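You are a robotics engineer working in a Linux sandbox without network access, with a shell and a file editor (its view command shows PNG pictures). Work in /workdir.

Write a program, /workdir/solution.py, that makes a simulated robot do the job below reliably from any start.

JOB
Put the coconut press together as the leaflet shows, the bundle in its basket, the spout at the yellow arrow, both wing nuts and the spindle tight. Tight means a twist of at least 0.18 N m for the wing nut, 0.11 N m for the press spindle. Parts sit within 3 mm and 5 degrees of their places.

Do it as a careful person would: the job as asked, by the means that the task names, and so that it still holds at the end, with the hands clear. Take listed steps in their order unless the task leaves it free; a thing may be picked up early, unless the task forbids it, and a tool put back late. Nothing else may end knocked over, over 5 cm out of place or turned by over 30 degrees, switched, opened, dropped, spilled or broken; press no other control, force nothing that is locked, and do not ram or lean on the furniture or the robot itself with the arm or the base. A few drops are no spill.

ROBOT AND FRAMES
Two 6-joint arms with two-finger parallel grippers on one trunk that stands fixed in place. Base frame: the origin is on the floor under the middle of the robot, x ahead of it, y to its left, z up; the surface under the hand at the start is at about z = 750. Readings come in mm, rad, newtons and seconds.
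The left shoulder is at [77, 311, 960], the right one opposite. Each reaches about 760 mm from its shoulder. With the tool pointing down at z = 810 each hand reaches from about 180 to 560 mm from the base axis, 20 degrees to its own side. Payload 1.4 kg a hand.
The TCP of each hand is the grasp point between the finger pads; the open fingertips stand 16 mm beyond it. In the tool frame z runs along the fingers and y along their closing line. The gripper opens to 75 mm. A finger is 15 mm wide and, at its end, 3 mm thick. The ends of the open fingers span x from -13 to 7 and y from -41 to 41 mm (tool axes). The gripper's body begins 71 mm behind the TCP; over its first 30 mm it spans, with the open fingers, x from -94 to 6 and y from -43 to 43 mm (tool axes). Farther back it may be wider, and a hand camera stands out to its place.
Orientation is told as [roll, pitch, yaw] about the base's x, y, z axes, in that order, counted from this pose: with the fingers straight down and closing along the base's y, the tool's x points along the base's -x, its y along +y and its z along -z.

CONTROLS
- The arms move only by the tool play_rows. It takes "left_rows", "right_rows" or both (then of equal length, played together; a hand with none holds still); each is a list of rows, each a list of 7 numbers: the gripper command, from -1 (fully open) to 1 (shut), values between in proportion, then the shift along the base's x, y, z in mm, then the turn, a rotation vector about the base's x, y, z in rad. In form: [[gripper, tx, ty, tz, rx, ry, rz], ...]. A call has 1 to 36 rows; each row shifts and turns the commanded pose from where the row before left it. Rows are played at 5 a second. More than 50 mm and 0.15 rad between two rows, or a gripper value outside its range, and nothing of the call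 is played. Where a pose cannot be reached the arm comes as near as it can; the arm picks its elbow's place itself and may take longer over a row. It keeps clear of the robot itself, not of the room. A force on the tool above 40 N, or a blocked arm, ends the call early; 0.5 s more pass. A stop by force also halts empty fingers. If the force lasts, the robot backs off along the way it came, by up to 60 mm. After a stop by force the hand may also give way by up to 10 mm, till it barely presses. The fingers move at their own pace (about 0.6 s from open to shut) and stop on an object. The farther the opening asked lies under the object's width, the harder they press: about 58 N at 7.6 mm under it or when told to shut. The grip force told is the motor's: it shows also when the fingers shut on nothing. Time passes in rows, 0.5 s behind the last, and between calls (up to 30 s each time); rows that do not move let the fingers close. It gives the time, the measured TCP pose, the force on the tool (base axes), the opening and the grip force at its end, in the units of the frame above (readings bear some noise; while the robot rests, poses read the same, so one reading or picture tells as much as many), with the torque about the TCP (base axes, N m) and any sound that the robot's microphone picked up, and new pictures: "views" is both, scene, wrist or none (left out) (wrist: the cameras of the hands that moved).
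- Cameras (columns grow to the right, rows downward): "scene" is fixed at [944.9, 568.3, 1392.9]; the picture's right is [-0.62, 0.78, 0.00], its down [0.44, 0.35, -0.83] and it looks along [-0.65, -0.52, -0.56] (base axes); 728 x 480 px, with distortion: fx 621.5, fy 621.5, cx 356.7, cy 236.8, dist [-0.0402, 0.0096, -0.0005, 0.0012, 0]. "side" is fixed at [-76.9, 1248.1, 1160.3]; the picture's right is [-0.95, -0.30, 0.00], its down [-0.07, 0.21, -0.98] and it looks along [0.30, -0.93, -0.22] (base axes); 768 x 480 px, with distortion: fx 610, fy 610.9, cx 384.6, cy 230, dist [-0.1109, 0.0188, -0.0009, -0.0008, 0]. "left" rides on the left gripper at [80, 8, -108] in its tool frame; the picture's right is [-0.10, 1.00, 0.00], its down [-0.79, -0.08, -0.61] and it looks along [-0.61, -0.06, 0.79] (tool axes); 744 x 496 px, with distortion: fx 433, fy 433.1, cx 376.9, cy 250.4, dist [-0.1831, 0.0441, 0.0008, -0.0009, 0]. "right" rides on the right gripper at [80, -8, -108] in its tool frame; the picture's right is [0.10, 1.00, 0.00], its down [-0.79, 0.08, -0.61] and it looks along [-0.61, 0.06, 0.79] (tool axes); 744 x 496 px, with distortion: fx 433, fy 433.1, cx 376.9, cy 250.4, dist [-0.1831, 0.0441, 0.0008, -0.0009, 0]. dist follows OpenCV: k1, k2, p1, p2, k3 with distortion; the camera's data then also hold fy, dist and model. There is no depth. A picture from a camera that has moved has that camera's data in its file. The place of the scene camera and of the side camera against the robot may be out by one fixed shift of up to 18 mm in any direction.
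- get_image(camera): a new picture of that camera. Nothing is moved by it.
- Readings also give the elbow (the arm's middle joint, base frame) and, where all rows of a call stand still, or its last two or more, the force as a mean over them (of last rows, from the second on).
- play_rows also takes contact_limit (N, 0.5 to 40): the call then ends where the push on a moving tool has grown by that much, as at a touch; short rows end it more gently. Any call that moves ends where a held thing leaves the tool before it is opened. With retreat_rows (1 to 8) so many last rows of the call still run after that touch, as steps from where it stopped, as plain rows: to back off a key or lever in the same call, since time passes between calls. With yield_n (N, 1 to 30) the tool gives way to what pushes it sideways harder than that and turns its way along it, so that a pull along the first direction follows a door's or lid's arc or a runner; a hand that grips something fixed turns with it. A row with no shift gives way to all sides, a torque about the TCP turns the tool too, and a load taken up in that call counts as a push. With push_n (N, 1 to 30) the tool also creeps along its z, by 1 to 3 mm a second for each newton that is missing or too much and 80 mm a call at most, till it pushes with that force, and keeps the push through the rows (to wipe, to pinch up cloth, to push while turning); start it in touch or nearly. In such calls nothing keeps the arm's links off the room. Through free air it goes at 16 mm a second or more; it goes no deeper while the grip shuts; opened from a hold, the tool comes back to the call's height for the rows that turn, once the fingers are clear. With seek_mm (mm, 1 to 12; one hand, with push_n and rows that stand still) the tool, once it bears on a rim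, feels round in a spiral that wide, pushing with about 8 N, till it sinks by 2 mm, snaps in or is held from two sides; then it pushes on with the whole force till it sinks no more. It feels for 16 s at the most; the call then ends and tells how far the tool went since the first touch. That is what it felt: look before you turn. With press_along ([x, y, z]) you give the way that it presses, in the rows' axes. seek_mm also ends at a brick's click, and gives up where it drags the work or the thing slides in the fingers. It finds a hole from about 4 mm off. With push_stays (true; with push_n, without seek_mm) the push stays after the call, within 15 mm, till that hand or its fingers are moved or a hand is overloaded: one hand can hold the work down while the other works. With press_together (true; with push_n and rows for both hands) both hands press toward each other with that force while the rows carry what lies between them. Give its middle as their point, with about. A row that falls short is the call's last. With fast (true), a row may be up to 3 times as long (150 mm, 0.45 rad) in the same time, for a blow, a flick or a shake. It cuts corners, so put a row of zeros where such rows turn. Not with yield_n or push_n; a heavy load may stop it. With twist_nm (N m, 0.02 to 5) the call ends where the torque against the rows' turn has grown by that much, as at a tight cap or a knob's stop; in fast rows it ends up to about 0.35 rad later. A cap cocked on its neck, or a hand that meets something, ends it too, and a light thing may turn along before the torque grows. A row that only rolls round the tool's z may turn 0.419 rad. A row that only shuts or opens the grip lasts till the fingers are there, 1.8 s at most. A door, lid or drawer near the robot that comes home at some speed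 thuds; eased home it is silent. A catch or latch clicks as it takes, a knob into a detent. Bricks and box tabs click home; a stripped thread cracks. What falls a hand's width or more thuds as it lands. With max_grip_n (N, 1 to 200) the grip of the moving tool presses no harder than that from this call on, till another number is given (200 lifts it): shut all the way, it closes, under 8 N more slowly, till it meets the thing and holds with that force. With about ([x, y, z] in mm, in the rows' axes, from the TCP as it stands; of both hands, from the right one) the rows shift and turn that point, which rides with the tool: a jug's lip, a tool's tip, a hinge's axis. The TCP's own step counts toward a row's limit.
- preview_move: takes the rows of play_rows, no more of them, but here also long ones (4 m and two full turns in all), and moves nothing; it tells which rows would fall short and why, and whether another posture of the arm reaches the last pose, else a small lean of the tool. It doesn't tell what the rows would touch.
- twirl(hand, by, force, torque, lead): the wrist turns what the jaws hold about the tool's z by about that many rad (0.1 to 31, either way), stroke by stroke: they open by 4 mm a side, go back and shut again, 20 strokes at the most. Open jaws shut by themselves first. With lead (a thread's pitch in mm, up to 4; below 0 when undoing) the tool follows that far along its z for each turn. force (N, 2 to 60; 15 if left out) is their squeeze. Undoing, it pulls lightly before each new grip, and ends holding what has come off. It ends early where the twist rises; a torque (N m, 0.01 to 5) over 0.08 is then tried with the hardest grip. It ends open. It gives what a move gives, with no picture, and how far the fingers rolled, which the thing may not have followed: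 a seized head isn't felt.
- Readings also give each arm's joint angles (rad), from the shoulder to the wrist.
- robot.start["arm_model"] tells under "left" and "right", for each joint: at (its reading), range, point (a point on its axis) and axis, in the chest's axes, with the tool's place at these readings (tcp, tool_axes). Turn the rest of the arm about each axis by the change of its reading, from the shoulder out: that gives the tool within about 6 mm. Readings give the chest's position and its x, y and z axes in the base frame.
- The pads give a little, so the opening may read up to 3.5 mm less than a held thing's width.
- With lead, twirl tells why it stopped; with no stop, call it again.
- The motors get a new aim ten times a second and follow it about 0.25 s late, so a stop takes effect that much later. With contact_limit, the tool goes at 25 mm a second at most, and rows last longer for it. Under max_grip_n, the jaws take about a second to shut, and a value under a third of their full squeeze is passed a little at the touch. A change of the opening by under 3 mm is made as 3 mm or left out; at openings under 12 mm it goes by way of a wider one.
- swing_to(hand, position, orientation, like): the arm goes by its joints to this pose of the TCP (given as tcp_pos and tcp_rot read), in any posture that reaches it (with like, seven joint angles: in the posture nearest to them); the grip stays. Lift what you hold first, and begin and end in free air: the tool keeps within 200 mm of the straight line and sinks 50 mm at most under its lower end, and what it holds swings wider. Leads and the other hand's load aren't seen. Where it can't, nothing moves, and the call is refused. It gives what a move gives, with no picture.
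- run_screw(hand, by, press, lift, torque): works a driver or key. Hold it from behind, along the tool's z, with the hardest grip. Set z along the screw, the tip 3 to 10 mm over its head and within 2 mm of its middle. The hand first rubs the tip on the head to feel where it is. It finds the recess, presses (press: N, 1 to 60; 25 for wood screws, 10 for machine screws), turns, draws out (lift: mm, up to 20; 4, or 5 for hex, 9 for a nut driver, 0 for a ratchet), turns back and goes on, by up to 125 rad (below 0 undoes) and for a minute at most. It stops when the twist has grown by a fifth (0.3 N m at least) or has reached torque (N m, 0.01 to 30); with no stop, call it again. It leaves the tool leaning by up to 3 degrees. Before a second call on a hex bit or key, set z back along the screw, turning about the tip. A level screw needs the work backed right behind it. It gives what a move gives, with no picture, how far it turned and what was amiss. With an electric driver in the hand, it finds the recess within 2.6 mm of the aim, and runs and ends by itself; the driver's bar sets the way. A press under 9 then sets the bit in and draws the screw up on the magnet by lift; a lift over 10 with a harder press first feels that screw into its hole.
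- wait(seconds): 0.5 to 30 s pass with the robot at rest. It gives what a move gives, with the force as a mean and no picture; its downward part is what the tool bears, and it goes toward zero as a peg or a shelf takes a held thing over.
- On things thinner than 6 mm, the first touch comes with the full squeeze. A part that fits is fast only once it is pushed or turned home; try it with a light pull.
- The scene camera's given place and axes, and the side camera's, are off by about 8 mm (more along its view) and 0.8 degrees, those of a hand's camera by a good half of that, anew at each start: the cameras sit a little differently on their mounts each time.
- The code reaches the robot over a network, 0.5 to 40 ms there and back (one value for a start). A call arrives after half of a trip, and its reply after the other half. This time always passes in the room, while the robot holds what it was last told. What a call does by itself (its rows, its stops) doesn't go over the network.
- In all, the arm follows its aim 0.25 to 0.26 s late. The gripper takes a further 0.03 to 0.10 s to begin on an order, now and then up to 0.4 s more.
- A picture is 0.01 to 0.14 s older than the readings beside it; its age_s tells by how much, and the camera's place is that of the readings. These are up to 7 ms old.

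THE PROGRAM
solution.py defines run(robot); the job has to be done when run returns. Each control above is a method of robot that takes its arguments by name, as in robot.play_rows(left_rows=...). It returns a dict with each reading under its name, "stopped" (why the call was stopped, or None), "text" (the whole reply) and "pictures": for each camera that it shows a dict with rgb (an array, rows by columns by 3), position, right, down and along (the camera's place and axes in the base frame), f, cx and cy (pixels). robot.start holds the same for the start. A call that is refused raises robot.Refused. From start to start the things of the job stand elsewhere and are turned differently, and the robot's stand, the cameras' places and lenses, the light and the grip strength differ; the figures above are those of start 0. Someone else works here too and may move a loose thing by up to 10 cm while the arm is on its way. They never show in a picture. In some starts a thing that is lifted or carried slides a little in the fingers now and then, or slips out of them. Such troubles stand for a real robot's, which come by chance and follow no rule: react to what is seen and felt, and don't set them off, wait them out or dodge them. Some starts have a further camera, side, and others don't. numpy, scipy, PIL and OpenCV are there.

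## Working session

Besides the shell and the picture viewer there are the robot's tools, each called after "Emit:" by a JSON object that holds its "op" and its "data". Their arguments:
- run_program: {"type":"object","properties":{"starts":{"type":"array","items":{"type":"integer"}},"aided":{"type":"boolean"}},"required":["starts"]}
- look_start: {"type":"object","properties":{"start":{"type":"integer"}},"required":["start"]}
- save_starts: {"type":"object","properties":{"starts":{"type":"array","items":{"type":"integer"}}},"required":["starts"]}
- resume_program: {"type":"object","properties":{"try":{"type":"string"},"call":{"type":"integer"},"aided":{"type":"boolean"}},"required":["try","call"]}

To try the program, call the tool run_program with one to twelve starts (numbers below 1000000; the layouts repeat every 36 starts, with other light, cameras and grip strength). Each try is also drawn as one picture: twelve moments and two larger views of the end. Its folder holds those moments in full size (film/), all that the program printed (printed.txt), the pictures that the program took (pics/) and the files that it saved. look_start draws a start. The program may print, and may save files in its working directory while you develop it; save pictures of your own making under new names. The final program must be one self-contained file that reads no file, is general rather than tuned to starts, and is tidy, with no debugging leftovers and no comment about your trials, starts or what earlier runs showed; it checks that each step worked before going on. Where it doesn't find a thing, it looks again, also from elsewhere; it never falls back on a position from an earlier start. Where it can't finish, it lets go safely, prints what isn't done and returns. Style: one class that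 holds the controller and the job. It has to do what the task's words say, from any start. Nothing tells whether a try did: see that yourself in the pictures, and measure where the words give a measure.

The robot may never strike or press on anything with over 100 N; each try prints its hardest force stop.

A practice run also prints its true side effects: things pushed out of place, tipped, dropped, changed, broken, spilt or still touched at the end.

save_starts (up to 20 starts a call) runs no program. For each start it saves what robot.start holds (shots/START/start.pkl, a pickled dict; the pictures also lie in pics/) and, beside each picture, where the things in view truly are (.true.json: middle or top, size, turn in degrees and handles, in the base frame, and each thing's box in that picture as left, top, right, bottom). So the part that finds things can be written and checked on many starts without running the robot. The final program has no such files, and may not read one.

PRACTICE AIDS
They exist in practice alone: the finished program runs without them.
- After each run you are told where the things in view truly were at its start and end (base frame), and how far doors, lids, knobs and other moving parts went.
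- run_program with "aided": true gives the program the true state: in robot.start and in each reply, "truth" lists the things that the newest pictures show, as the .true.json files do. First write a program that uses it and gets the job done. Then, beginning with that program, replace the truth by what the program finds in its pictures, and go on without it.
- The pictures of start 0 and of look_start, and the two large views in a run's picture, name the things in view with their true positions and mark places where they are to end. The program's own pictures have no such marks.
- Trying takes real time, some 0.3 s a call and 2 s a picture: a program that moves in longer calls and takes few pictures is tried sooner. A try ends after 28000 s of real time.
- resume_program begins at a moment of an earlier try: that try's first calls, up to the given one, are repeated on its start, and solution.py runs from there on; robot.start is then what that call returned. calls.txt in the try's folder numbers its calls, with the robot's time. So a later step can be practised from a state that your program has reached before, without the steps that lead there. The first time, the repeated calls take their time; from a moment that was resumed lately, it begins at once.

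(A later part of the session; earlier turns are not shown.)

```bash
cd /workdir; cat src/f_belief.py src/g_move.py
```

```text
# ---------------------------------------------------------------- the job

def sigmas(shift, rotation):
    return np.r_[np.broadcast_to(shift, 3), np.broadcast_to(rotation, 3)]


# An arm's faults: offsets of its joints, their sag per N m, a fixed shift of the tool, and slack that comes and goes.
USUAL_FAULTS = np.array([[0, 0, -20, 0, 0, 0], [0, .8, 4, 5, 4, 0], [0] * 6, [0] * 6]) / 1000
FAULT_SPREAD = np.array([[.006, .008, .025, .05, .04, .04], [0, .0006, .002, .003, .003, 0], sigmas(15, .002),
                         sigmas(.7, .003)])
FIRST_SCOPE = np.diag(sigmas([4, 4, 8], .09) ** 2)
PARKED = np.array([-.45, 0., 1.55, 1.4, np.pi / 2, 0.])
SURVEY = between([[-.3, .05, 1.55, 1.42, 1.55, 1.3], [-.15, .05, 1.55, 1.42, 1.05, 1.5], [.3, .15, 1.5, 1.4, .92, 1.8]],
                 np.linspace(0, 2, 5))
SLANTS = sorted(np.array(list(product(np.arange(-3, 4) * .15, [0], np.arange(-3, 4) * .25))), key=norm)
APPROACH, LIFT, STROKE_LIFT, RELEASE, SCREWING_REACH = 42., 36., 14., 66., 560.


class PressJob:
    """Puts the press together.

    One Kalman filter holds the poses of all things, the mounts of the hand cameras and the faults of the arms;
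    every picture corrects it. A step that has to be begun again raises InterruptedError, and one that cannot be
    done raises RuntimeError."""

    def __init__(self, robot):
        self.robot, self.dice = robot, np.random.default_rng(1)
        self.spread, self.frames = np.zeros((0, 0)), []
        self.arms = self.left, self.right = self.add_arm('left', 1), self.add_arm('right', -1)
        self.things = {name: self.add_frame(name, np.eye(4), np.zeros(6), None, shape=body, credit=0., last=None,
                                            seated=False) for name, body in THINGS.items()}
        self.base, self.bench, self.bounds = self.things['base'], pose([410, 0, TABLE]), [(np.eye(4), UNSURVEYED)]
        self.read(robot.start)
        for arm in self.arms:
            self.learn(self.rates(arm)[:3], np.eye(3) / 30, (arm.told - self.place(arm))[:3, 3] / 30)

    # ------------------------------------------------------------ what the robot believes

    def add_unknowns(self, deviations):
        self.spread = block_diag(self.spread, np.diag(np.ravel(deviations) ** 2))
        return slice(len(self.spread) - np.size(deviations), len(self.spread))

    def add_frame(self, name, T, deviations, parent, **more):
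        self.frames.append(Record(name=name, T=T, parent=parent, slot=self.add_unknowns(deviations), **more))
        return self.frames[-1]

    def add_arm(self, name, side):
        tool = told_tool(self.robot.start, name)
        arm = Record(name=name, side=side, q=posture(side, tool), aim=posture(side, tool), grip=75., load=None,
                     faults=USUAL_FAULTS.copy(), slot=self.add_unknowns(FAULT_SPREAD), mounted=False, tints=[])
        mount = inverse(tool) @ told_pose(self.robot.start['pictures'][name])
        arm.camera = self.add_frame(name + ' camera', mount, sigmas(5.5, .006), arm)
        return arm

    def read(self, reply):
        """Takes in the readings of a reply; the farther an arm has moved, the less is known of its slack."""
        for arm in self.arms:
            arm.told, arm.opening = told_tool(reply, arm.name), reply[arm.name + '_grip_width']
            arm.q, before = posture(arm.side, arm.told), arm.q
            arm.motions, arm.weight = arm_statics(arm.side, arm.q)
            kept, slack = np.exp(-norm(arm.q - before)), slice(arm.slot.stop - 6, arm.slot.stop)
            arm.faults[3] *= kept
            self.spread[slack] *= kept
            self.spread[:, slack] *= kept
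            self.spread[slack, slack] += np.diag(FAULT_SPREAD[3] ** 2) * (1 - kept ** 2)
        self.reply = reply

    def place(self, frame):
        """The pose of a thing, a camera or an arm's tool in the robot's base frame."""
        if frame is None:
            return np.eye(4)
        if frame in self.arms:
            return self.links_at(frame, frame.q)[-1]
        return self.place(frame.parent) @ frame.T

    def links_at(self, arm, q):
        """Where the links and the tool truly are at these joint readings."""
        offsets, sag, shift, slack = arm.faults
        T = np.array(link_poses(arm.side, q + offsets + sag * arm.weight))
        return pose(T[..., :3, 3] + (shift + slack)[:3], turn((shift + slack)[3:]) @ T[..., :3, :3])

    def posture_for(self, arm, T):
        """The joint readings at which the tool truly has these poses."""
        offsets, sag, shift, slack = arm.faults
        q = posture(arm.side, pose(T[..., :3, 3] - (shift + slack)[:3], turn(-(shift + slack)[3:]) @ T[..., :3, :3]))
        q, near = q - offsets, leeway(q) > -.15
        q[near] -= sag * arm_statics(arm.side, q[near])[1]
        return q

    def rates(self, frame):
        """How a frame's pose changes with each unknown."""
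        rates = np.zeros((6, len(self.spread)))
        if frame in self.arms:
            rates[:, frame.slot] = np.hstack([frame.motions.T, frame.motions.T * frame.weight, np.eye(6), np.eye(6)])
        elif frame is not None:
            axes = self.place(frame.parent)[:3, :3]
            rates = lever(axes @ frame.T[:3, 3]) @ self.rates(frame.parent)
            rates[:, frame.slot] = block_diag(axes, axes)
        return rates

    def rates_against(self, frame, other):
        return self.rates(frame) - lever((self.place(frame) - self.place(other))[:3, 3]) @ self.rates(other)

    def learn(self, rates, information, vector, noise=0.):
        """The filter's update by a measurement that is given in information form."""
        shared = self.spread @ rates.T
        gain = shared @ inverse(np.eye(len(rates)) + information @ (rates @ shared + noise))
        change = gain @ vector
        self.spread -= gain @ information @ shared.T
        self.spread = (self.spread + self.spread.T) / 2
        for frame in self.frames:
            frame.T = nudged(frame.T, change[frame.slot])
        for arm in self.arms:
            arm.faults += change[arm.slot].reshape(4, 6)

    def doubt(self, thing, shift, rotation):
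        """Allows for a move of about this size that was not seen."""
        self.spread[thing.slot, thing.slot] += np.diag(sigmas(shift, rotation) ** 2 * thing.shape.freedom)

    def attach(self, thing, parent):
        """From now on the thing rides on this frame: an arm, the base or, with None, the table."""
        back = inverse(self.place(parent))
        change = np.eye(len(self.spread))
        change[thing.slot] = block_diag(back[:3, :3], back[:3, :3]) @ self.rates_against(thing, parent)
        self.spread = change @ self.spread @ change.T
        thing.T, thing.parent = back @ self.place(thing), parent
        for arm in self.arms:
            arm.load = thing if arm is parent else None if arm.load is thing else arm.load

    def assume(self, thing, T, deviations, parent=None):
        """Forgets what was known of a thing and starts anew from this pose."""
        self.attach(thing, parent)
        self.spread[thing.slot], self.spread[:, thing.slot] = 0, 0
        self.spread[thing.slot, thing.slot] = np.diag(deviations ** 2)
        thing.T, thing.credit = T, max(thing.credit, .2)

    def lose(self, thing):
        self.attach(thing, None)
        thing.credit, thing.last = 0., carry(self.place(thing), thing.shape.middle)

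    def known(self, but=()):
        return [thing for thing in self.things.values() if thing.credit > 0 and thing not in but]

    def bodies(self, but=()):
        return [(np.eye(4), TRUNK)] + [(self.place(thing), thing.shape) for thing in self.known(but)]

    def arm_bodies(self, arm):
        *links, tool = self.links_at(arm, arm.q)
        return [(links[i], body) for i, body in LINK_SHAPES.items()] + hand_bodies(tool, arm.opening) + [(tool, CAMERA)]

    def other(self, arm):
        return self.left if arm is self.right else self.right

    # ------------------------------------------------------------ moving

    def play(self, arm, aims, **options):
        """Plays a row for each commanded posture; tells why the rows were cut short, or None."""
        step = step_between(*tool_pose(arm.side, np.array([arm.aim, aims[0]])))
        extra = int(max(norm(step[:3]) / 45, norm(step[3:]) / .14))
        aims = np.vstack([np.linspace(arm.aim, aims[0], extra + 2)[1:], aims[1:]])
        for first in range(0, len(aims), 36):
            chunk = np.vstack([arm.aim, aims[first:first + 36]])
            poses = tool_pose(arm.side, chunk)
            rows = [[1 - arm.grip / 37.5, *step_between(A, B).tolist()] for A, B in zip(poses, poses[1:])]
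            self.read(self.robot.play_rows(**{arm.name + '_rows': rows}, **options))
            cut = self.reply['stopped'] or ('a row fell short' if 'short' in self.reply['text'] else None)
            arm.aim = arm.q.copy() if cut else chunk[-1]
            if arm.load and arm.grip == 0 and ('left the tool' in str(cut) or arm.opening < max(.3 * arm.held - 1, .6)):
                self.lose(arm.load)
                raise InterruptedError
            if cut:
                return cut
        return None

    def drive(self, arm, path, pace=1., lead=None, spin=None, **options):
        """Moves through postures, starting and ending gently. The aim leads by what friction holds back.

        pace is the speed as a share of that of plain rows; spin is the same for turning, where that differs."""
        knots, spin = np.vstack([arm.q, path]), spin or pace
        fine = between(knots, np.linspace(0, len(knots) - 1, 16 * len(knots) - 15))
        if lead is None:
            senses = accumulate(np.diff(fine, axis=0) / .003, lambda a, b: np.clip(a + b, -1, 1), initial=np.zeros(6))
            lead = FRICTION * np.array(list(senses)) + self.burden(arm, fine)
        fine = np.vstack([arm.aim, (fine + lead)[1:]])
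        poses = tool_pose(arm.side, fine)
        shifts = norm(np.diff(poses[:, :3, 3], axis=0), axis=1) / 44 / pace
        turns = norm(turn_of(poses[1:, :3, :3] @ np.swapaxes(poses[:-1, :3, :3], 1, 2)), axis=1) / .135 / spin
        swings = np.abs(np.diff(fine, axis=0)) / .22 / np.repeat([min(spin, 1.2), spin], 3)
        effort = np.r_[0, np.cumsum(np.max([shifts, turns, swings.max(1)], 0))]
        count = int(effort[-1]) + 4
        speeds = np.minimum(1, np.minimum(np.arange(1, count + 1) / 2, np.arange(count, 0, -1) / 4))
        where = np.interp(np.cumsum(speeds) / speeds.sum() * effort[-1], effort, np.arange(len(fine)))
        return self.play(arm, between(fine, where), fast=spin > 1, **options)

    def burden(self, arm, q):
        """The lead of the aim that bears the weight of what the hand holds."""
        return arm_statics(arm.side, q)[0][..., 2] / STIFFNESS * (arm.load.shape.mass * 9.81e-3 if arm.load else 0)

    def line(self, arm, target):
        start = self.place(arm)
        step = step_between(start, target)
        count = int(max(norm(step[:3]) / 12, norm(step[3:]) / .1)) + 1
        path = self.posture_for(arm, nudged(start, np.outer(np.arange(1, count + 1) / count, step)))
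        return np.clip(path, LOWEST, HIGHEST)

    def glide(self, arm, target, pace=.35, **options):
        """Moves the tool along a straight line."""
        return self.drive(arm, self.line(arm, target), pace, **options)

    def arrive(self, arm, target, way, within, tries=4):
        """Backs off a little and comes in again along the way, until the tool is this close to the target.

        Every joint arrives from the same side each time, so that its friction repeats and can be allowed for."""
        goal, before = self.posture_for(arm, np.array([target, pose(-3 * way) @ target]))
        lead = arm.aim - arm.q
        rub = lead - self.burden(arm, goal)
        heading = np.sign(np.where(np.abs(goal - before) > .001, goal - before, rub))
        lead = np.where(heading * rub > .3 * FRICTION, lead, lead - rub + heading * FRICTION)
        for _ in range(tries):
            back = np.outer([1, 1, .55, .2, 0], heading * (2 * FRICTION + .014))
            if not within < self.miss(arm, target) < 15 or self.play(arm, goal + lead - back):
                break
            lead = lead + .6 * np.clip(goal - arm.q, -.015, .015)
        return self.miss(arm, target)

    def miss(self, arm, target):
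        """How far (mm) the tool, or the leading end of its load, is from the target; a load's height counts less."""
        tool = self.place(arm)
        points = carry(arm.load.T, guides_of(arm.load.shape)) if arm.load else np.zeros((1, 3))
        shifts = (carry(target, points) - carry(tool, points)) * [1, 1, .3 if arm.load else 1]
        return max(norm(shifts, axis=1).max(), 30 * norm(step_between(tool, target)[3:]))

    def set_grip(self, arm, opening, rows=1, **options):
        arm.grip = float(np.clip(opening, 0, 75))
        self.play(arm, np.tile(arm.aim, (rows, 1)), **options)

    def room(self, arm, q, bodies, opening=None, cargo=np.zeros((0, 3))):
        """For each posture, the room that the arm has, with points (tool frame) that it carries."""
        middles, radii = hand_balls(max(arm.opening, arm.grip) if opening is None else opening)
        links = self.links_at(arm, q)
        points = np.concatenate([carry(links[-1], np.vstack([middles, cargo]))]
                                + [carry(links[i], balls) for i, balls in LINK_BALLS.items()], 1)
        radii = np.r_[radii, np.zeros(len(cargo)), np.full(sum(map(len, LINK_BALLS.values())), LINK_RADIUS)]
        room = np.minimum(clearance(bodies + self.bounds, points, radii), (points[..., 2] - radii).min(1) - TABLE)
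        middles, radii = hand_balls(75)
        guarded = carry(tool_pose(arm.side, q), middles)  # the robot's own guard goes by its readings and an open hand
        return np.minimum(room, clearance([(np.eye(4), TRUNK)], guarded, radii, 34.) - 4)

    def obstacles(self, arm, but=()):
        return self.bodies([arm.load, *but]) + self.arm_bodies(self.other(arm))

    def travel(self, arm, goal):
        """Moves to a posture by way of two others, chosen for a short path with much room.

        If it does not get there, it backs off to where it has more room, and tells why."""
        bodies = self.obstacles(arm)
        cargo = carry(arm.load.T, arm.load.shape.skin) if arm.load else np.zeros((0, 3))
        ends = np.array([arm.q, goal])
        room_at_ends = self.room(arm, ends, bodies, cargo=cargo)

        def length(a, b):
            return norm((a - b) * [400, 400, 300, 200, 160, 110], axis=-1)

        def cost(a, b):
            q = np.linspace(a, b, int(length(a, b) / 12) + 2)
            room = self.room(arm, q, bodies, cargo=cargo)
            least = np.minimum(5, (room_at_ends - 1.5 + (length(q[:, None], ends) / 60) ** 2).min(1))
            return length(a, b) * np.mean(1 + ((30 - room) / 9) ** 2) if all(room > least) else np.inf

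        def stops(end, count, reach):
            tool = tool_pose(arm.side, end)
            inward = unit((shoulder(arm.side) - tool[:3, 3]) * [1, 1, 0])
            shares = self.dice.uniform([.1, -.15, 0], [1, .6, .4], (count, 3)) * self.dice.uniform(.2, 1, (count, 1))
            near = posture(arm.side, pose(reach * shares @ [Z, inward, -tool[:3, 2]]) @ tool)
            near = np.clip(near + self.dice.normal(size=near.shape) * (reach - 220) / 1000, LOWEST, HIGHEST)
            return np.vstack([end, near]), np.array([0] + [cost(end, q) + 20 for q in near])

        cut = 'no free path'
        for reach in (220, 350, 500):
            (firsts, costs_in), (seconds, costs_out) = (stops(end, 12, reach) for end in ends)
            spans = length(firsts[:, None], seconds)
            bounds = costs_in[:, None] + costs_out + spans
            best, path = np.inf, None
            for rank, (i, j) in enumerate(zip(*np.unravel_index(np.argsort(bounds, axis=None), bounds.shape))):
                if bounds[i, j] * (1 + rank / 100) >= best:
                    break
                total = bounds[i, j] - spans[i, j] + cost(firsts[i], seconds[j])
                if total < best:
                    best, path = total, np.array([firsts[i], seconds[j], goal])
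            if path is not None:
                cut = self.drive(arm, path, .7 if arm.load else 1.)
                break
        if cut:
            near = np.clip(arm.q + self.dice.uniform(-.08, .08, (80, 6)), LOWEST, HIGHEST)
            self.drive(arm, near[self.room(arm, near, bodies, cargo=cargo).argmax()], .3)
        else:  # rows are steps, so only where the arm ends up tells where its command stands
            arm.aim = arm.aim + .7 * np.clip(arm.q - goal, -.03, .03)
        return cut
```

```bash
cd /workdir; cat src/h_look.py
```

```text
    # ------------------------------------------------------------ looking

    def picture(self, arm):
        view = prepare(self.robot.get_image(camera=arm.name)['pictures'][arm.name], arm)
        if not arm.mounted and arm.load is None:
            self.find_mount(view)
        return view

    def find_mount(self, view):
        """Finds how a camera sits on its hand from the outlines of the fingers."""
        camera = view.arm.camera
        mount, rates = camera.T, np.eye(len(self.spread))[camera.slot]
        for reach in (None, None, 4):
            gone = step_between(camera.T, mount)
            fit = match_edges(view, finger_edges(view, mount, view.arm.opening), np.diag(sigmas(5.5, .006) ** 2),
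                              -gone, reach)
            mount = nudged(mount, fit.step)
        if fit.match > .65:
            self.learn(rates, fit.information / 3, (fit.vector + fit.information @ gone) / 3,
                       np.diag(sigmas(.15, .001) ** 2))
            view.arm.mounted = True

    def blinds(self, arm, but=()):
        """All that may hide something from a hand's camera."""
        own = [(pose(6 * X), TRUNK)] + hand_bodies(self.place(arm), arm.opening)
        return self.bodies(but) + self.arm_bodies(self.other(arm)) + own

    def track(self, view, thing, new=False):
        """Corrects the belief by a thing's edges. Tells whether it is there, or None if the picture cannot show it."""
        camera, T, body = self.place(view.arm.camera), self.place(thing), thing.shape
        rates = self.rates_against(thing, view.arm.camera)
        sight = (T - camera)[:3, 3]
        noise = body.rough ** 2 * block_diag(np.eye(3) + np.outer(sight, sight) * 2 / body.radius ** 2,
                                             np.eye(3) * 2 / body.radius ** 2)
        spread = rates @ self.spread @ rates.T + noise
        scope = FIRST_SCOPE if new else spread + np.diag(sigmas(1.2, .5 / body.radius) ** 2)
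        blinds = self.blinds(view.arm, [thing])
        fit = fit_shape(view, camera, T, body, scope, blinds) if norm(sight) < 650 else None
        if fit is None or (fit.margin < 0 and fit.shown < .6):
            return None
        if fit.margin < 0:
            thing.credit -= .35 * fit.shown * (thing.parent is None)
            return False
        step = step_between(T, fit.T)
        if step @ np.linalg.solve(np.eye(6) + fit.information @ spread, fit.information @ step) > 30:
            expected = fit_shape(view, camera, T, body, spread / 9, blinds)
            if expected and expected.match > .82 * fit.match:
                fit, noise = expected, 4 * noise
            elif thing.seated or (fit.shown < 1 and not new):
                return None
            else:
                self.doubt(thing, norm(step[:3]), norm(step[3:]))
        self.learn(rates, fit.information, fit.vector, noise)
        thing.credit = min(1., thing.credit + 2 * fit.shown * fit.margin)
        thing.last = carry(self.place(thing), body.middle)
        return True

    def refit(self, view, thing, guesses, deviations, least):
        """Tries these poses for a thing and moves it to the one that matches best; tells whether any matches."""
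        before, best, found = thing.T, least, thing.T
        for count, guess in enumerate(guesses):
            thing.T = guess
            fit = fit_shape(view, self.place(view.arm.camera), self.place(thing), thing.shape,
                            np.diag(deviations ** 2) * (1 + count % 3), self.blinds(view.arm, [thing]))
            if fit and fit.margin * fit.shown > best + .05 * (count > 0):
                best, found = fit.margin * fit.shown, inverse(self.place(thing.parent)) @ fit.T
            if best > least + .2:
                break
        step = step_between(before, found) * thing.shape.freedom
        thing.T = nudged(before, step) if norm(step[:3]) > 3 or norm(step[3:]) > .1 else before
        return best > least

    def find_heading(self, view, thing):
        """Turns a thing about its axis to where the picture shows its telltale, if that is not where it was."""
        camera, T, body = self.place(view.arm.camera), self.place(thing), thing.shape
        scope, blinds = np.diag(sigmas(2, .02) ** 2), self.blinds(view.arm, [thing])
        scope[3:, 3:] += np.outer(T[:3, 2], T[:3, 2]) * .1 ** 2
        best, heading = .45, 0.
        for angle in circle(24)[:24 // body.ways]:
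            fit = fit_shape(view, camera, T @ about_z(angle), body, scope, blinds)
            merit = fit.telltale if fit and fit.match > body.match else 0
            if angle == 0 and fit and fit.match > body.match:
                merit = .25 + max(merit, np.mean([*fit.votes[fit.edges.telltale]] + [.5] * 10))
            if merit > best:
                best, heading = merit, yaw_of(inverse(T) @ fit.T)
            if angle == 0 and merit > .6:
                break
        if abs(heading) > .03:
            thing.T = thing.T @ about_z(heading)
            self.doubt(thing, 0, min(abs(heading), .15) * np.abs(thing.T[:3, 2]))

    def look(self, arm, things, turned=None):
        """Takes a picture with a hand's camera and tells for each of the things whether it is where it should be."""
        view = self.picture(arm)
        if turned and turned.shape.ways:
            self.find_heading(view, turned)
        return [self.track(view, thing) for thing in things]

    def look_at(self, arm, thing, **options):
        """Like look, for one thing that may have shifted a little; its neighbours tell where the camera is."""
        self.doubt(thing, 3, .05)
        neighbours = [other for other in self.known([thing]) if other.parent is not thing]
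        return self.look(arm, neighbours + [thing], **options)[-1]

    def viewpoint(self, arm, points, away, but=(), bonus=lambda rays: -rays[:, 2], shun=()):
        """A posture from which the hand's camera sees the points from about that far, or None."""
        points, mount = np.reshape(points, (-1, 3)), arm.camera.T
        axes = Rotation.random(9000, self.dice).as_matrix()
        rays = axes @ mount[:3, :3] @ unit(np.array([0, -.27, 1]))
        ranges = away * self.dice.uniform(.9, 1.5, len(axes)) ** 2
        eyes = points.mean(0) - ranges[:, None] * rays
        q = self.posture_for(arm, pose(eyes - axes @ mount[:3, 3], axes))
        merit = bonus(rays) - np.abs(np.log(ranges / away)) - .12 * norm(q - arm.q, axis=1) - .2 * axes[:, 2, 2]
        fit = np.flatnonzero((leeway(q) > .1) & (np.abs(q[:, 4] - np.pi / 2) < .9) & (rays[:, 2] < 0))
        fit = fit[np.argsort(-merit[fit])][:400]
        bodies = self.obstacles(arm) + list(shun)
        fit = fit[self.room(arm, q[fit], bodies) > 25] if len(fit) else fit
        for point in points:
            toward = eyes[fit] - point
            merit[fit] -= 2 / len(points) * (cast(self.obstacles(arm, but), point, unit(toward))[0] < ranges[fit])
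        return q[fit[np.argmax(merit[fit])]] if len(fit) else None

    def nearer_arm(self, point):
        """The empty hand that is nearer to a point."""
        return min(self.arms, key=lambda arm: (arm.load is not None, norm(point - shoulder(arm.side))))

    def propped(self, body, T, eye):
        """If a body would be inside known things at this pose: the lowest pose on them that looks much the same."""
        middle, others = carry(T, body.middle), self.bodies()
        if clearance(others, carry(T, body.skin)) > -4:
            return []
        middles = middle + np.outer(np.linspace(0, 60, 1500), unit(eye - middle))
        poses = pose(middles) @ spun(self.dice.normal(size=middles.shape) * [.3, .3, 0]) @ pose(-middle) @ T
        skins = carry(poses, body.skin)
        return poses[(clearance(others, skins) > -2) & (skins[..., 2].min(1) > TABLE)][:1]

    def scan(self, arm):
        """Takes a picture and searches it for the things that are not known."""
        view = self.picture(arm)
        for thing in self.known():
            self.track(view, thing)
        camera = self.place(arm.camera)
        blinds = self.blinds(arm, [thing for thing in self.known() if thing.shape.level == TABLE])
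        maps, sightings = chart(view, camera, blinds), []
        shot = Record(arm=arm, picture=view.picture, reply=self.reply, camera=camera)
        for body in {id(thing.shape): thing.shape for thing in self.things.values() if thing.credit <= 0}.values():
            guesses = [(T, merit) for level, merit in search(view, camera, maps, body, self.dice) if merit > .4
                       for T in (level, *self.propped(body, level, camera[:3, 3]))]
            for T, merit in guesses:
                fit = fit_shape(view, camera, T, body, FIRST_SCOPE, blinds)
                if fit and fit.margin > 0 and (fit.telltale > .22 or not body.marked):
                    merit += fit.margin * min(fit.shown, .8 * fit.edges.weight.sum() / body.radius)
                    merit -= .1 * has_fallen(body, T) + .05 * max(fit.surprise - 2, 0)
                    sightings.append(Record(shot=shot, shape=body, T=T, middle=carry(T, body.middle), merit=merit))
        return sightings

    def recall(self, shot):
        """Goes back to the readings of an earlier picture, and gives that picture."""
        self.read(shot.reply)
        return prepare(shot.picture, shot.arm)

    def is_vacant(self, thing, T):
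        """Whether the thing could be at this pose: within the arms' range, and not inside something else."""
        body, middle = thing.shape, carry(T, thing.shape.middle)
        others = [(self.place(other), other.shape) for other in self.known([thing]) if other.parent is not thing
                  and other.parent not in self.arms and (other.shape.level == TABLE) == (body.level == TABLE)]
        return (min(norm((middle - shoulder(side))[:2]) for side in (1, -1)) < 760
                and clearance([(B, b) for B, b in self.bounds if b is SURROUNDINGS], middle[None]) > 0
                and clearance(others, carry(T, body.skin)) > -6
                and all(norm((carry(B, b.middle) - middle)[:2]) > .7 * (b.half[1] + body.half[1]) for B, b in others))

    def identify(self, sightings, things, least):
        """Takes for each unknown thing the best sighting that the other pictures bear out."""
        now, shots = self.reply, {id(sighting.shot): sighting.shot for sighting in sightings}

        def support(one):
            return one.merit + .2 * max([0] + [other.merit for other in sightings if other.shape is one.shape
                                               and other.shot is not one.shot and norm(other.middle - one.middle) < 20])

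        for one, thing in product(sorted(sightings, key=support, reverse=True), things):
            if one.shape is thing.shape and thing.credit <= 0 and support(one) >= least:
                view, last = self.recall(one.shot), thing.last
                change = self.place(view.arm.camera) @ inverse(one.shot.camera)
                T = nudged(one.T, FLAT * step_between(one.T, change @ one.T))
                if self.is_vacant(thing, T):
                    self.assume(thing, T, sigmas([40, 40, 4], [.12, .12, .3]) * thing.shape.freedom + sigmas(.1, .001))
                    thing.credit = .5 if self.track(view, thing, new=True) else 0.
                    for shot in shots.values():
                        if thing.credit > 0 and shot is not one.shot:
                            self.track(self.recall(shot), thing)
                    thing.last = thing.last if thing.credit > 0 else last
                one.merit = -1
        self.read(now)

    def find_press(self):
        """Searches for the base about where it was, as the parts on it hide too much for a search at large."""
        for _ in range(8):
            spot = self.place(self.base)[:3, 3] + self.dice.normal(size=3) * 30
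            arm = self.nearer_arm(spot)
            self.go_and_see(arm, spot, 330, self.press_parts())
            view, steps = self.picture(arm), self.dice.normal(size=(40, 6)) * np.linspace(0, sigmas(50, .4) * FLAT, 40)
            if self.refit(view, self.base, nudged(self.base.T, steps), sigmas([9, 9, 2], [.01, .01, .08]), .15):
                self.doubt(self.base, 10, .1)
                self.base.credit = .5 if self.track(view, self.base) else 0.
            if self.base.credit > 0:
                return

    def find(self, thing):
        """Searches for a thing that is not known: where it was last, round about, and all over the bench."""
        sightings = []
        if thing is self.base and thing.credit <= 0 and len(self.press_parts()) > 1:
            self.find_press()
        for count in range(24):
            if thing.credit > 0:
                return
            spot = carry(self.bench, self.dice.uniform(-1, 1, 3) * [160, 520, 0])
            if thing.last is not None and (count < 6 or count % 3 == 0):
                spot[:2] = thing.last[:2] + self.dice.normal(size=2) * min(25 * count, 120)
            arm = self.nearer_arm(spot)
            if self.go_and_see(arm, spot + 20 * Z, 300):
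                sightings += self.scan(arm)
                self.identify(sightings, self.things.values(), max(.5, .8 - .05 * count))
        if thing.credit <= 0:
            raise RuntimeError(f'the {thing.name} is nowhere to be seen')

    def survey(self):
        """Looks over the whole bench from above with both hands, and finds all that is on it."""
        sightings = []
        for arm in self.arms:
            self.park(arm)
        for arm in self.arms:
            for q in (PARKED, *SURVEY):
                self.travel(arm, q)
                sightings += self.scan(arm)
            self.park(arm)
        boards = [thing for thing in self.things.values() if thing.shape is TRAY]
        self.identify(sightings, [self.base] + boards, .6)
        for board in boards:
            self.find(board)
        right, left = sorted((self.place(board)[:3, 3] for board in boards), key=lambda point: point[1])
        self.bench = pose((left + right) / 2, turn(turn_onto(Y, unit(left - right)) * Z))
        self.bounds = [(self.bench, SURROUNDINGS)]
        self.identify(sightings, self.things.values(), .58)
        for thing in self.things.values():
            if thing.credit < 1 and thing.shape is not SOCKET:
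                self.inspect(thing)
        self.bounds += [(self.place(thing), PEG) for thing in self.known() if thing.shape is TUBE]

    def go_and_see(self, arm, point, away, but=()):
        """Brings an empty hand's camera to where it sees a point; tells whether there is such a place."""
        self.park(self.other(arm))
        q = self.viewpoint(arm, point, away, but)
        if q is not None:
            arm.grip = 75.
            self.travel(arm, q)
        return q is not None

    def inspect(self, thing):
        """Takes a close look at a thing; one that is not where it was is searched for."""
        for _ in range(9):
            self.find(thing)
            middle = carry(self.place(thing), thing.shape.middle)
            arm = self.nearer_arm(middle)
            self.go_and_see(arm, middle, 170 + thing.shape.radius, [thing])
            there = self.look_at(arm, thing, turned=thing)
            if there:
                return
            if there is not None:
                self.lose(thing)
        raise RuntimeError(f'the {thing.name} cannot be made out')
```

```bash
cd /workdir; cat src/i_grasp.py src/j_fit.py
```

```text
    # ------------------------------------------------------------ taking and putting down

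    def merits(self, arm, thing, poses, grips, rise, widest=RELEASE - 5, back=APPROACH, grace=0.):
        """How well (0 to 1) the arm could hold the thing at each pose by each grip, lift it and draw back from it."""
        tools = (poses[:, None] @ grips.tool).reshape(-1, 4, 4)
        openings = np.tile(np.minimum(grips.opening, widest), len(poses))
        bodies, merit, least = self.bodies([thing]), 1. * (tools[:, 2, 2] < .6), .3 - grace
        stages = [(lift, 0) for lift in np.linspace(rise, 0, int(rise / 25) + 2)]
        stages += [(0, back), (0, back / 2)] if back else []
        for with_room, (lift, back), opening in product((False, True), stages, np.unique(openings)):
            rows = np.flatnonzero((merit > 0) & (openings == opening))
            for some in np.array_split(rows, len(rows) // 1000 + 1) if len(rows) else ():
                q = self.posture_for(arm, raised(tools[some], lift) @ pose(-back * Z))
                ease = ramp(self.room(arm, q, bodies, opening), least, 4) if with_room else ramp(leeway(q), .03, .3)
                merit[some] = np.minimum(merit[some], ease)
        return (merit * ramp(-tools[:, 2, 2], -.6, 1.)).reshape(len(poses), len(grips.tool))

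    def spare_places(self, thing, count=80):
        """Poses in which the thing could be put down on a free part of a board; one that lies need not stand yet."""
        body, boards = thing.shape, [self.place(board) for board in self.things.values() if board.shape is TRAY]
        rests, now = body.rests[:1], self.place(thing)
        if has_fallen(body, now):
            rests, count = body.rests[poise(body, body.rests) > poise(body, now) - .3], 3 * count
        spots = self.dice.uniform(-1, 1, (5 * count, 3)) * (TRAY.half - body.half[0] - 8) * [1, 1, 0] + BOARD * Z
        poses = np.array(boards)[self.dice.integers(len(boards), size=len(spots))] @ pose(spots)
        rests = self.dice.choice((rests[:, None] @ about_z(circle(body.ways or 12))).reshape(-1, 4, 4), len(spots))
        rests = pose(-carry(rests, [body.middle])[:, 0] * [1, 1, 0]) @ rests
        poses = poses @ about_z(self.dice.uniform(0, 2 * np.pi, len(spots))) @ rests
        others = [(T, other) for T, other in self.bodies([thing]) + self.bounds if other is not TRAY]
        return poses[clearance(others, carry(poses, body.skin)) > 15][:count]

    def best_plan(self, thing, taking, goals, rise, enough):
        """The arm and the grip for the thing, and where to put it down first if no grip serves both ends.

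        taking tells how well each arm can take it by each grip."""
        grips = grips_of(thing.shape)

        def best(arm, merit, count, poses, rise):
            order = np.argsort(-merit * self.dice.uniform(.3, 1, len(merit)))
            rows = order[:np.clip(np.count_nonzero(merit), 1, count)]
            both = merit[rows] * self.merits(arm, thing, poses, subset(grips, rows), rise)
            return both.max(1), rows[both.argmax(1)]

        plans = [Record(merit=merit, arm=arm, row=row, stopover=None) for arm, merits in zip(self.arms, taking)
                 for merit, row in zip(*best(arm, merits, 500, goals, rise))]
        if max(plan.merit for plan in plans) < enough:
            places = self.spare_places(thing)
            onward = np.max([best(arm, self.merits(arm, thing, goals, grips, rise).max(0) * grips.worth, 120, places,
                                  LIFT)[0] for arm in self.arms], 0)
            hope = .02 * (1.1 + poise(thing.shape, places))
            for arm, merits in zip(self.arms, taking):
                merit, rows = best(arm, merits, 60, places, LIFT)
                merit = .5 * np.minimum(merit, onward + hope * merit ** .3)
                k = merit.argmax()
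                plans.append(Record(merit=merit[k], arm=arm, row=rows[k], stopover=places[k]))
        return max(plans, key=lambda plan: plan.merit)

    def plan_grip(self, thing, goals, rise, lift, enough):
        """How to take the thing, or None; if no plain grip will do, with less room or with the hand askew."""
        here, best = self.place(thing)[None], Record(merit=0.)
        for grace, slant in ((0, SLANTS[0]), *product([2.5], SLANTS)):
            grips = slanted(grips_of(thing.shape), slant)
            taking = grips.worth * [self.merits(arm, thing, here, grips, lift, 75, grace=grace)[0] for arm in self.arms]
            if taking.max() > best.merit:
                plan = self.best_plan(thing, taking, goals, rise, enough)
                plan.grip = subset(grips, plan.row)
                best = max(best, plan, key=lambda plan: plan.merit)
            if best.merit > .015 or (taking.max() > .05 and best.merit > 0):
                break
        return best if best.merit > 0 else None

    def still_there(self, arm, thing, T):
        """Looks whether the thing is still at this pose."""
        if self.look_at(arm, thing) is False:
            self.lose(thing)
        step = step_between(T, self.place(thing))
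        return thing.credit > 0 and norm(step[:3]) < 10 and norm(step[3:]) < .25

    def take(self, arm, thing, grip):
        """Shuts the hand on the thing; tells whether it has it."""
        self.park(self.other(arm))
        planned, arm.grip = self.place(thing), grip.opening
        if self.travel(arm, self.posture_for(arm, planned @ grip.tool @ pose(-APPROACH * Z))):
            distrust(thing.shape, grip)
            return False
        if not self.still_there(arm, thing, planned):
            return False
        self.glide(arm, self.place(thing) @ grip.tool)
        self.doubt(thing, 1, .02)
        there = self.look(arm, [thing])[0] is not False
        if there and self.miss(arm, self.place(thing) @ grip.tool) > 2.5:
            self.glide(arm, self.place(thing) @ grip.tool)
        if there and self.miss(arm, self.place(thing) @ grip.tool) < 7:
            gentle = 8 + 150 * thing.shape.mass if has_fallen(thing.shape, planned) else np.inf
            self.set_grip(arm, 0, 4, max_grip_n=min(thing.shape.squeeze, gentle))
            if max(grip.width - 6, .3 * grip.width) < arm.opening < grip.opening - 9:
                self.attach(thing, arm)
                thing.T = about_pads(grip.slant) @ thing.T
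                arm.held, arm.hold = min(arm.opening, grip.width), grip
                return True
        self.draw_back(arm, grip.opening)
        distrust(thing.shape, grip)
        return False

    def check_load(self, arm):
        """Looks how the load sits in the fingers."""
        thing, view = arm.load, self.picture(arm)
        swivels = np.vstack([np.outer([0, -1, -.5], arm.hold.slant), self.dice.normal(size=(20, 3)) * [.2, .5, .2]])
        self.refit(view, thing, about_pads(swivels) @ thing.T, sigmas(3, .08), .05)
        self.doubt(thing, 2, .06)
        self.track(view, thing)

    def draw_back(self, arm, opening):
        self.set_grip(arm, opening)
        self.glide(arm, self.place(arm) @ pose(-APPROACH * Z))

    def let_go(self, arm, parent=None):
        """Eases the arm off, opens the hand and draws it back."""
        thing = arm.load
        self.play(arm, np.tile(arm.q + np.clip(arm.aim - arm.q, -FRICTION / 2, FRICTION / 2), (2, 1)))
        self.attach(thing, parent)
        self.draw_back(arm, min(arm.hold.opening, RELEASE))
        self.doubt(thing, 1.5, .03)

    def held_merits(self, arm, poses, rise):
        """The merits of the present grip for bringing the load to each of these poses."""
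        grip = Record(tool=inverse(arm.load.T)[None], opening=np.array([arm.hold.opening]))
        return self.merits(arm, arm.load, poses, grip, rise, grace=3.3)[:, 0]

    def bring(self, arm, T):
        """Carries the load to this pose; tells whether it got there."""
        cut = self.travel(arm, np.clip(self.posture_for(arm, T @ inverse(arm.load.T)), LOWEST, HIGHEST))
        self.check_load(arm)
        return cut is None

    def put_down(self, arm, T=None):
        """Sets the load down on a board: at this pose if the grip allows it, or else wherever it does."""
        thing = arm.load
        self.park(self.other(arm))
        for count in range(4):
            if T is None or count > 1 or self.held_merits(arm, T[None], LIFT)[0] <= 0:
                places = self.spare_places(thing, 200)
                T = places[self.held_merits(arm, places, LIFT).argmax()]
            if self.bring(arm, raised(T, LIFT)):
                self.glide(arm, raised(T, -3.) @ inverse(thing.T), .25)
                break
        else:
            height = carry(self.place(thing), thing.shape.skin)[:, 2].min() - TABLE
            self.glide(arm, raised(self.place(arm), -height), .1, contact_limit=8)
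        self.let_go(arm)
        self.doubt(thing, 3, .1)
        self.look(arm, [thing])

    def park(self, arm):
        if norm(arm.q - PARKED) > .15:
            self.travel(arm, PARKED)

    def fetch(self, thing, seats, rise):
        """Gets the thing into a hand that can bring it to one of these seats; gives the arm and the seat."""
        enough = .1
        for _ in range(10):
            arm = thing.parent
            if arm not in self.arms:
                self.inspect(thing)
                lift = rise if thing.parent is self.base else LIFT
                plan = self.plan_grip(thing, self.place(self.base) @ seats, rise, lift, enough)
                if plan is None:
                    self.lose(thing)
                    raise InterruptedError
                arm = plan.arm
                if not self.take(arm, thing, plan.grip):
                    continue
                self.glide(arm, raised(self.place(arm), lift))
                self.check_load(arm)
                if plan.stopover is not None:
                    self.put_down(arm, plan.stopover)
                    enough /= 5
                    continue
            merits = self.held_merits(arm, self.place(self.base) @ seats, rise)
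            if merits.max() > 0:
                return arm, seats[merits.argmax()]
            distrust(thing.shape, arm.hold)
            self.put_down(arm)
        raise RuntimeError(f'the {thing.name} could not be picked up')

    # ------------------------------------------------------------ fitting parts

    def press_parts(self):
        return [self.base] + [thing for thing in self.known() if thing.parent is self.base]

    def watch(self, arm, points, sweep):
        """Brings the other hand's camera to where it sees these points from the side, clear of these tool poses."""
        watcher, own = self.other(arm), unit(points.mean(0) - self.place(arm.camera)[:3, 3])
        shun = [(T, HAND_SPACE) for T in sweep]
        q = self.viewpoint(watcher, points, 190 + .5 * norm(np.ptp(points, axis=0)), self.press_parts() + [arm.load],
                           lambda rays: -1.5 * (rays @ own) ** 2 - 2 * (rays[:, 2] + .45) ** 2, shun)
        if q is not None:
            watcher.grip = 75.
            self.travel(watcher, q)

    def look_twice(self, arm, shift, rotation):
        """Looks with both cameras at the press and at the load, which may have slid by about so much."""
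        self.doubt(arm.load, shift, rotation)
        self.doubt(self.base, .3, .003)
        seen = [self.look(viewer, self.press_parts() + [arm.load], arm.load) for viewer in (arm, self.other(arm))]
        if seen[0][0] is False and not seen[1][0] and self.base.credit < .6:
            raise InterruptedError
        if not (seen[0][-1] or seen[1][-1]):
            self.check_load(arm)

    def hover(self, arm, seat, height, within):
        """Holds the load this high over its seat, as both cameras see it; tells whether the grip allows that."""
        for _ in range(5):
            self.look_twice(arm, .4, .01)
            if not self.can_seat(arm, seat):
                return False
            target = raised(self.place(self.base) @ seat, height) @ inverse(arm.load.T)
            miss = self.miss(arm, target)
            if miss > 4:
                self.glide(arm, raised(target, min(miss / 2, 8)), .3)
                self.glide(arm, target, .3)
            self.arrive(arm, target, -Z, within, 6)
            if miss < 2.5:
                break
        return True

    def can_seat(self, arm, seat):
        return arm.load is not None and self.held_merits(arm, (self.place(self.base) @ seat)[None], LIFT)[0] > 0

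    def offset(self, thing, seat):
        """How far the thing is from a seat on the base: sideways, and upward."""
        T = inverse(self.place(self.base) @ seat) @ self.place(thing)
        return np.array([norm(T[:2, 3]), T[2, 3]])

    def lower(self, arm, by, pace):
        """Goes straight on down with the same lead of the aim."""
        self.drive(arm, self.line(arm, raised(self.place(arm), -by)), pace, arm.aim - arm.q)

    def shake(self, arm, seat, height):
        """Eases off a load that has caught at this height over its seat, and jiggles it about the right line."""
        shifts = self.dice.normal(np.outer(height + np.linspace(3, -4, 8), Z), np.linspace([4, 4, 0], 0, 8))
        tools = pose(shifts) @ self.place(self.base) @ seat @ inverse(arm.load.T)
        self.drive(arm, np.clip(self.posture_for(arm, tools), LOWEST, HIGHEST), .15)

    def sink(self, arm, seat, top):
        """Lowers the load from this height; it goes on pressing only if the load has gone in."""
        self.lower(arm, min(top + 4, 16), .1)
        before = np.inf
        for _ in range(6 if top > 20 else 2):
            height = self.offset(arm.load, seat)[1]
            if not 1.3 < height < max(top - 7, 4):
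                return
            if height > max(4, .5 * before):
                self.shake(arm, seat, height)
            self.lower(arm, self.offset(arm.load, seat)[1] + 4, .3 if height > 30 else .2)
            before = height

    def set_in(self, arm, seat, step):
        """Lines the load up and lowers it; lets go if it has gone home, and else lifts it again."""
        thing = arm.load
        if all(self.hover(arm, seat, height, step.within) for height in step.hovers) and not step.drop:
            self.sink(arm, seat, step.hovers[-1])
            self.look_twice(arm, 1.5, .03)
        if all(self.offset(thing, seat) < step.slack):
            self.let_go(arm, self.base)
            thing.T = raised(thing.T, -step.drop)
            for viewer in self.arms:
                self.look(viewer, self.press_parts(), thing)
        else:
            self.glide(arm, raised(self.place(arm), step.hovers[0] + 14 - self.offset(thing, seat)[1]))

    def sits(self, step):
        """Whether a step's part is believed to be in its place."""
        thing = self.things[step.name]
        return (thing.parent is self.base and all(self.offset(thing, step.seats[0]) - .8 < step.slack)
                and lean_of(thing.T) < step.lean
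                and (thing.shape.ways != 1 or abs(yaw_of(thing.T)) < (.08 if thing.seated else .04)))

    def fit(self, step):
        """Puts a step's part in its place."""
        thing, rise = self.things[step.name], step.hovers[0] + 14
        arm, seat = self.fetch(thing, raised(step.seats, step.drop), rise)
        goal = self.place(self.base) @ seat
        if self.bring(arm, raised(goal, rise)):
            self.watch(arm, carry(raised(goal, rise - 18), guides_of(thing.shape)),
                       raised(goal, np.linspace(0, rise, 3)) @ inverse(thing.T))
            for _ in range(4):
                if self.can_seat(arm, seat):
                    self.set_in(arm, seat, step)
            if self.can_seat(arm, seat):
                distrust(thing.shape, arm.hold)
                self.put_down(arm)
```

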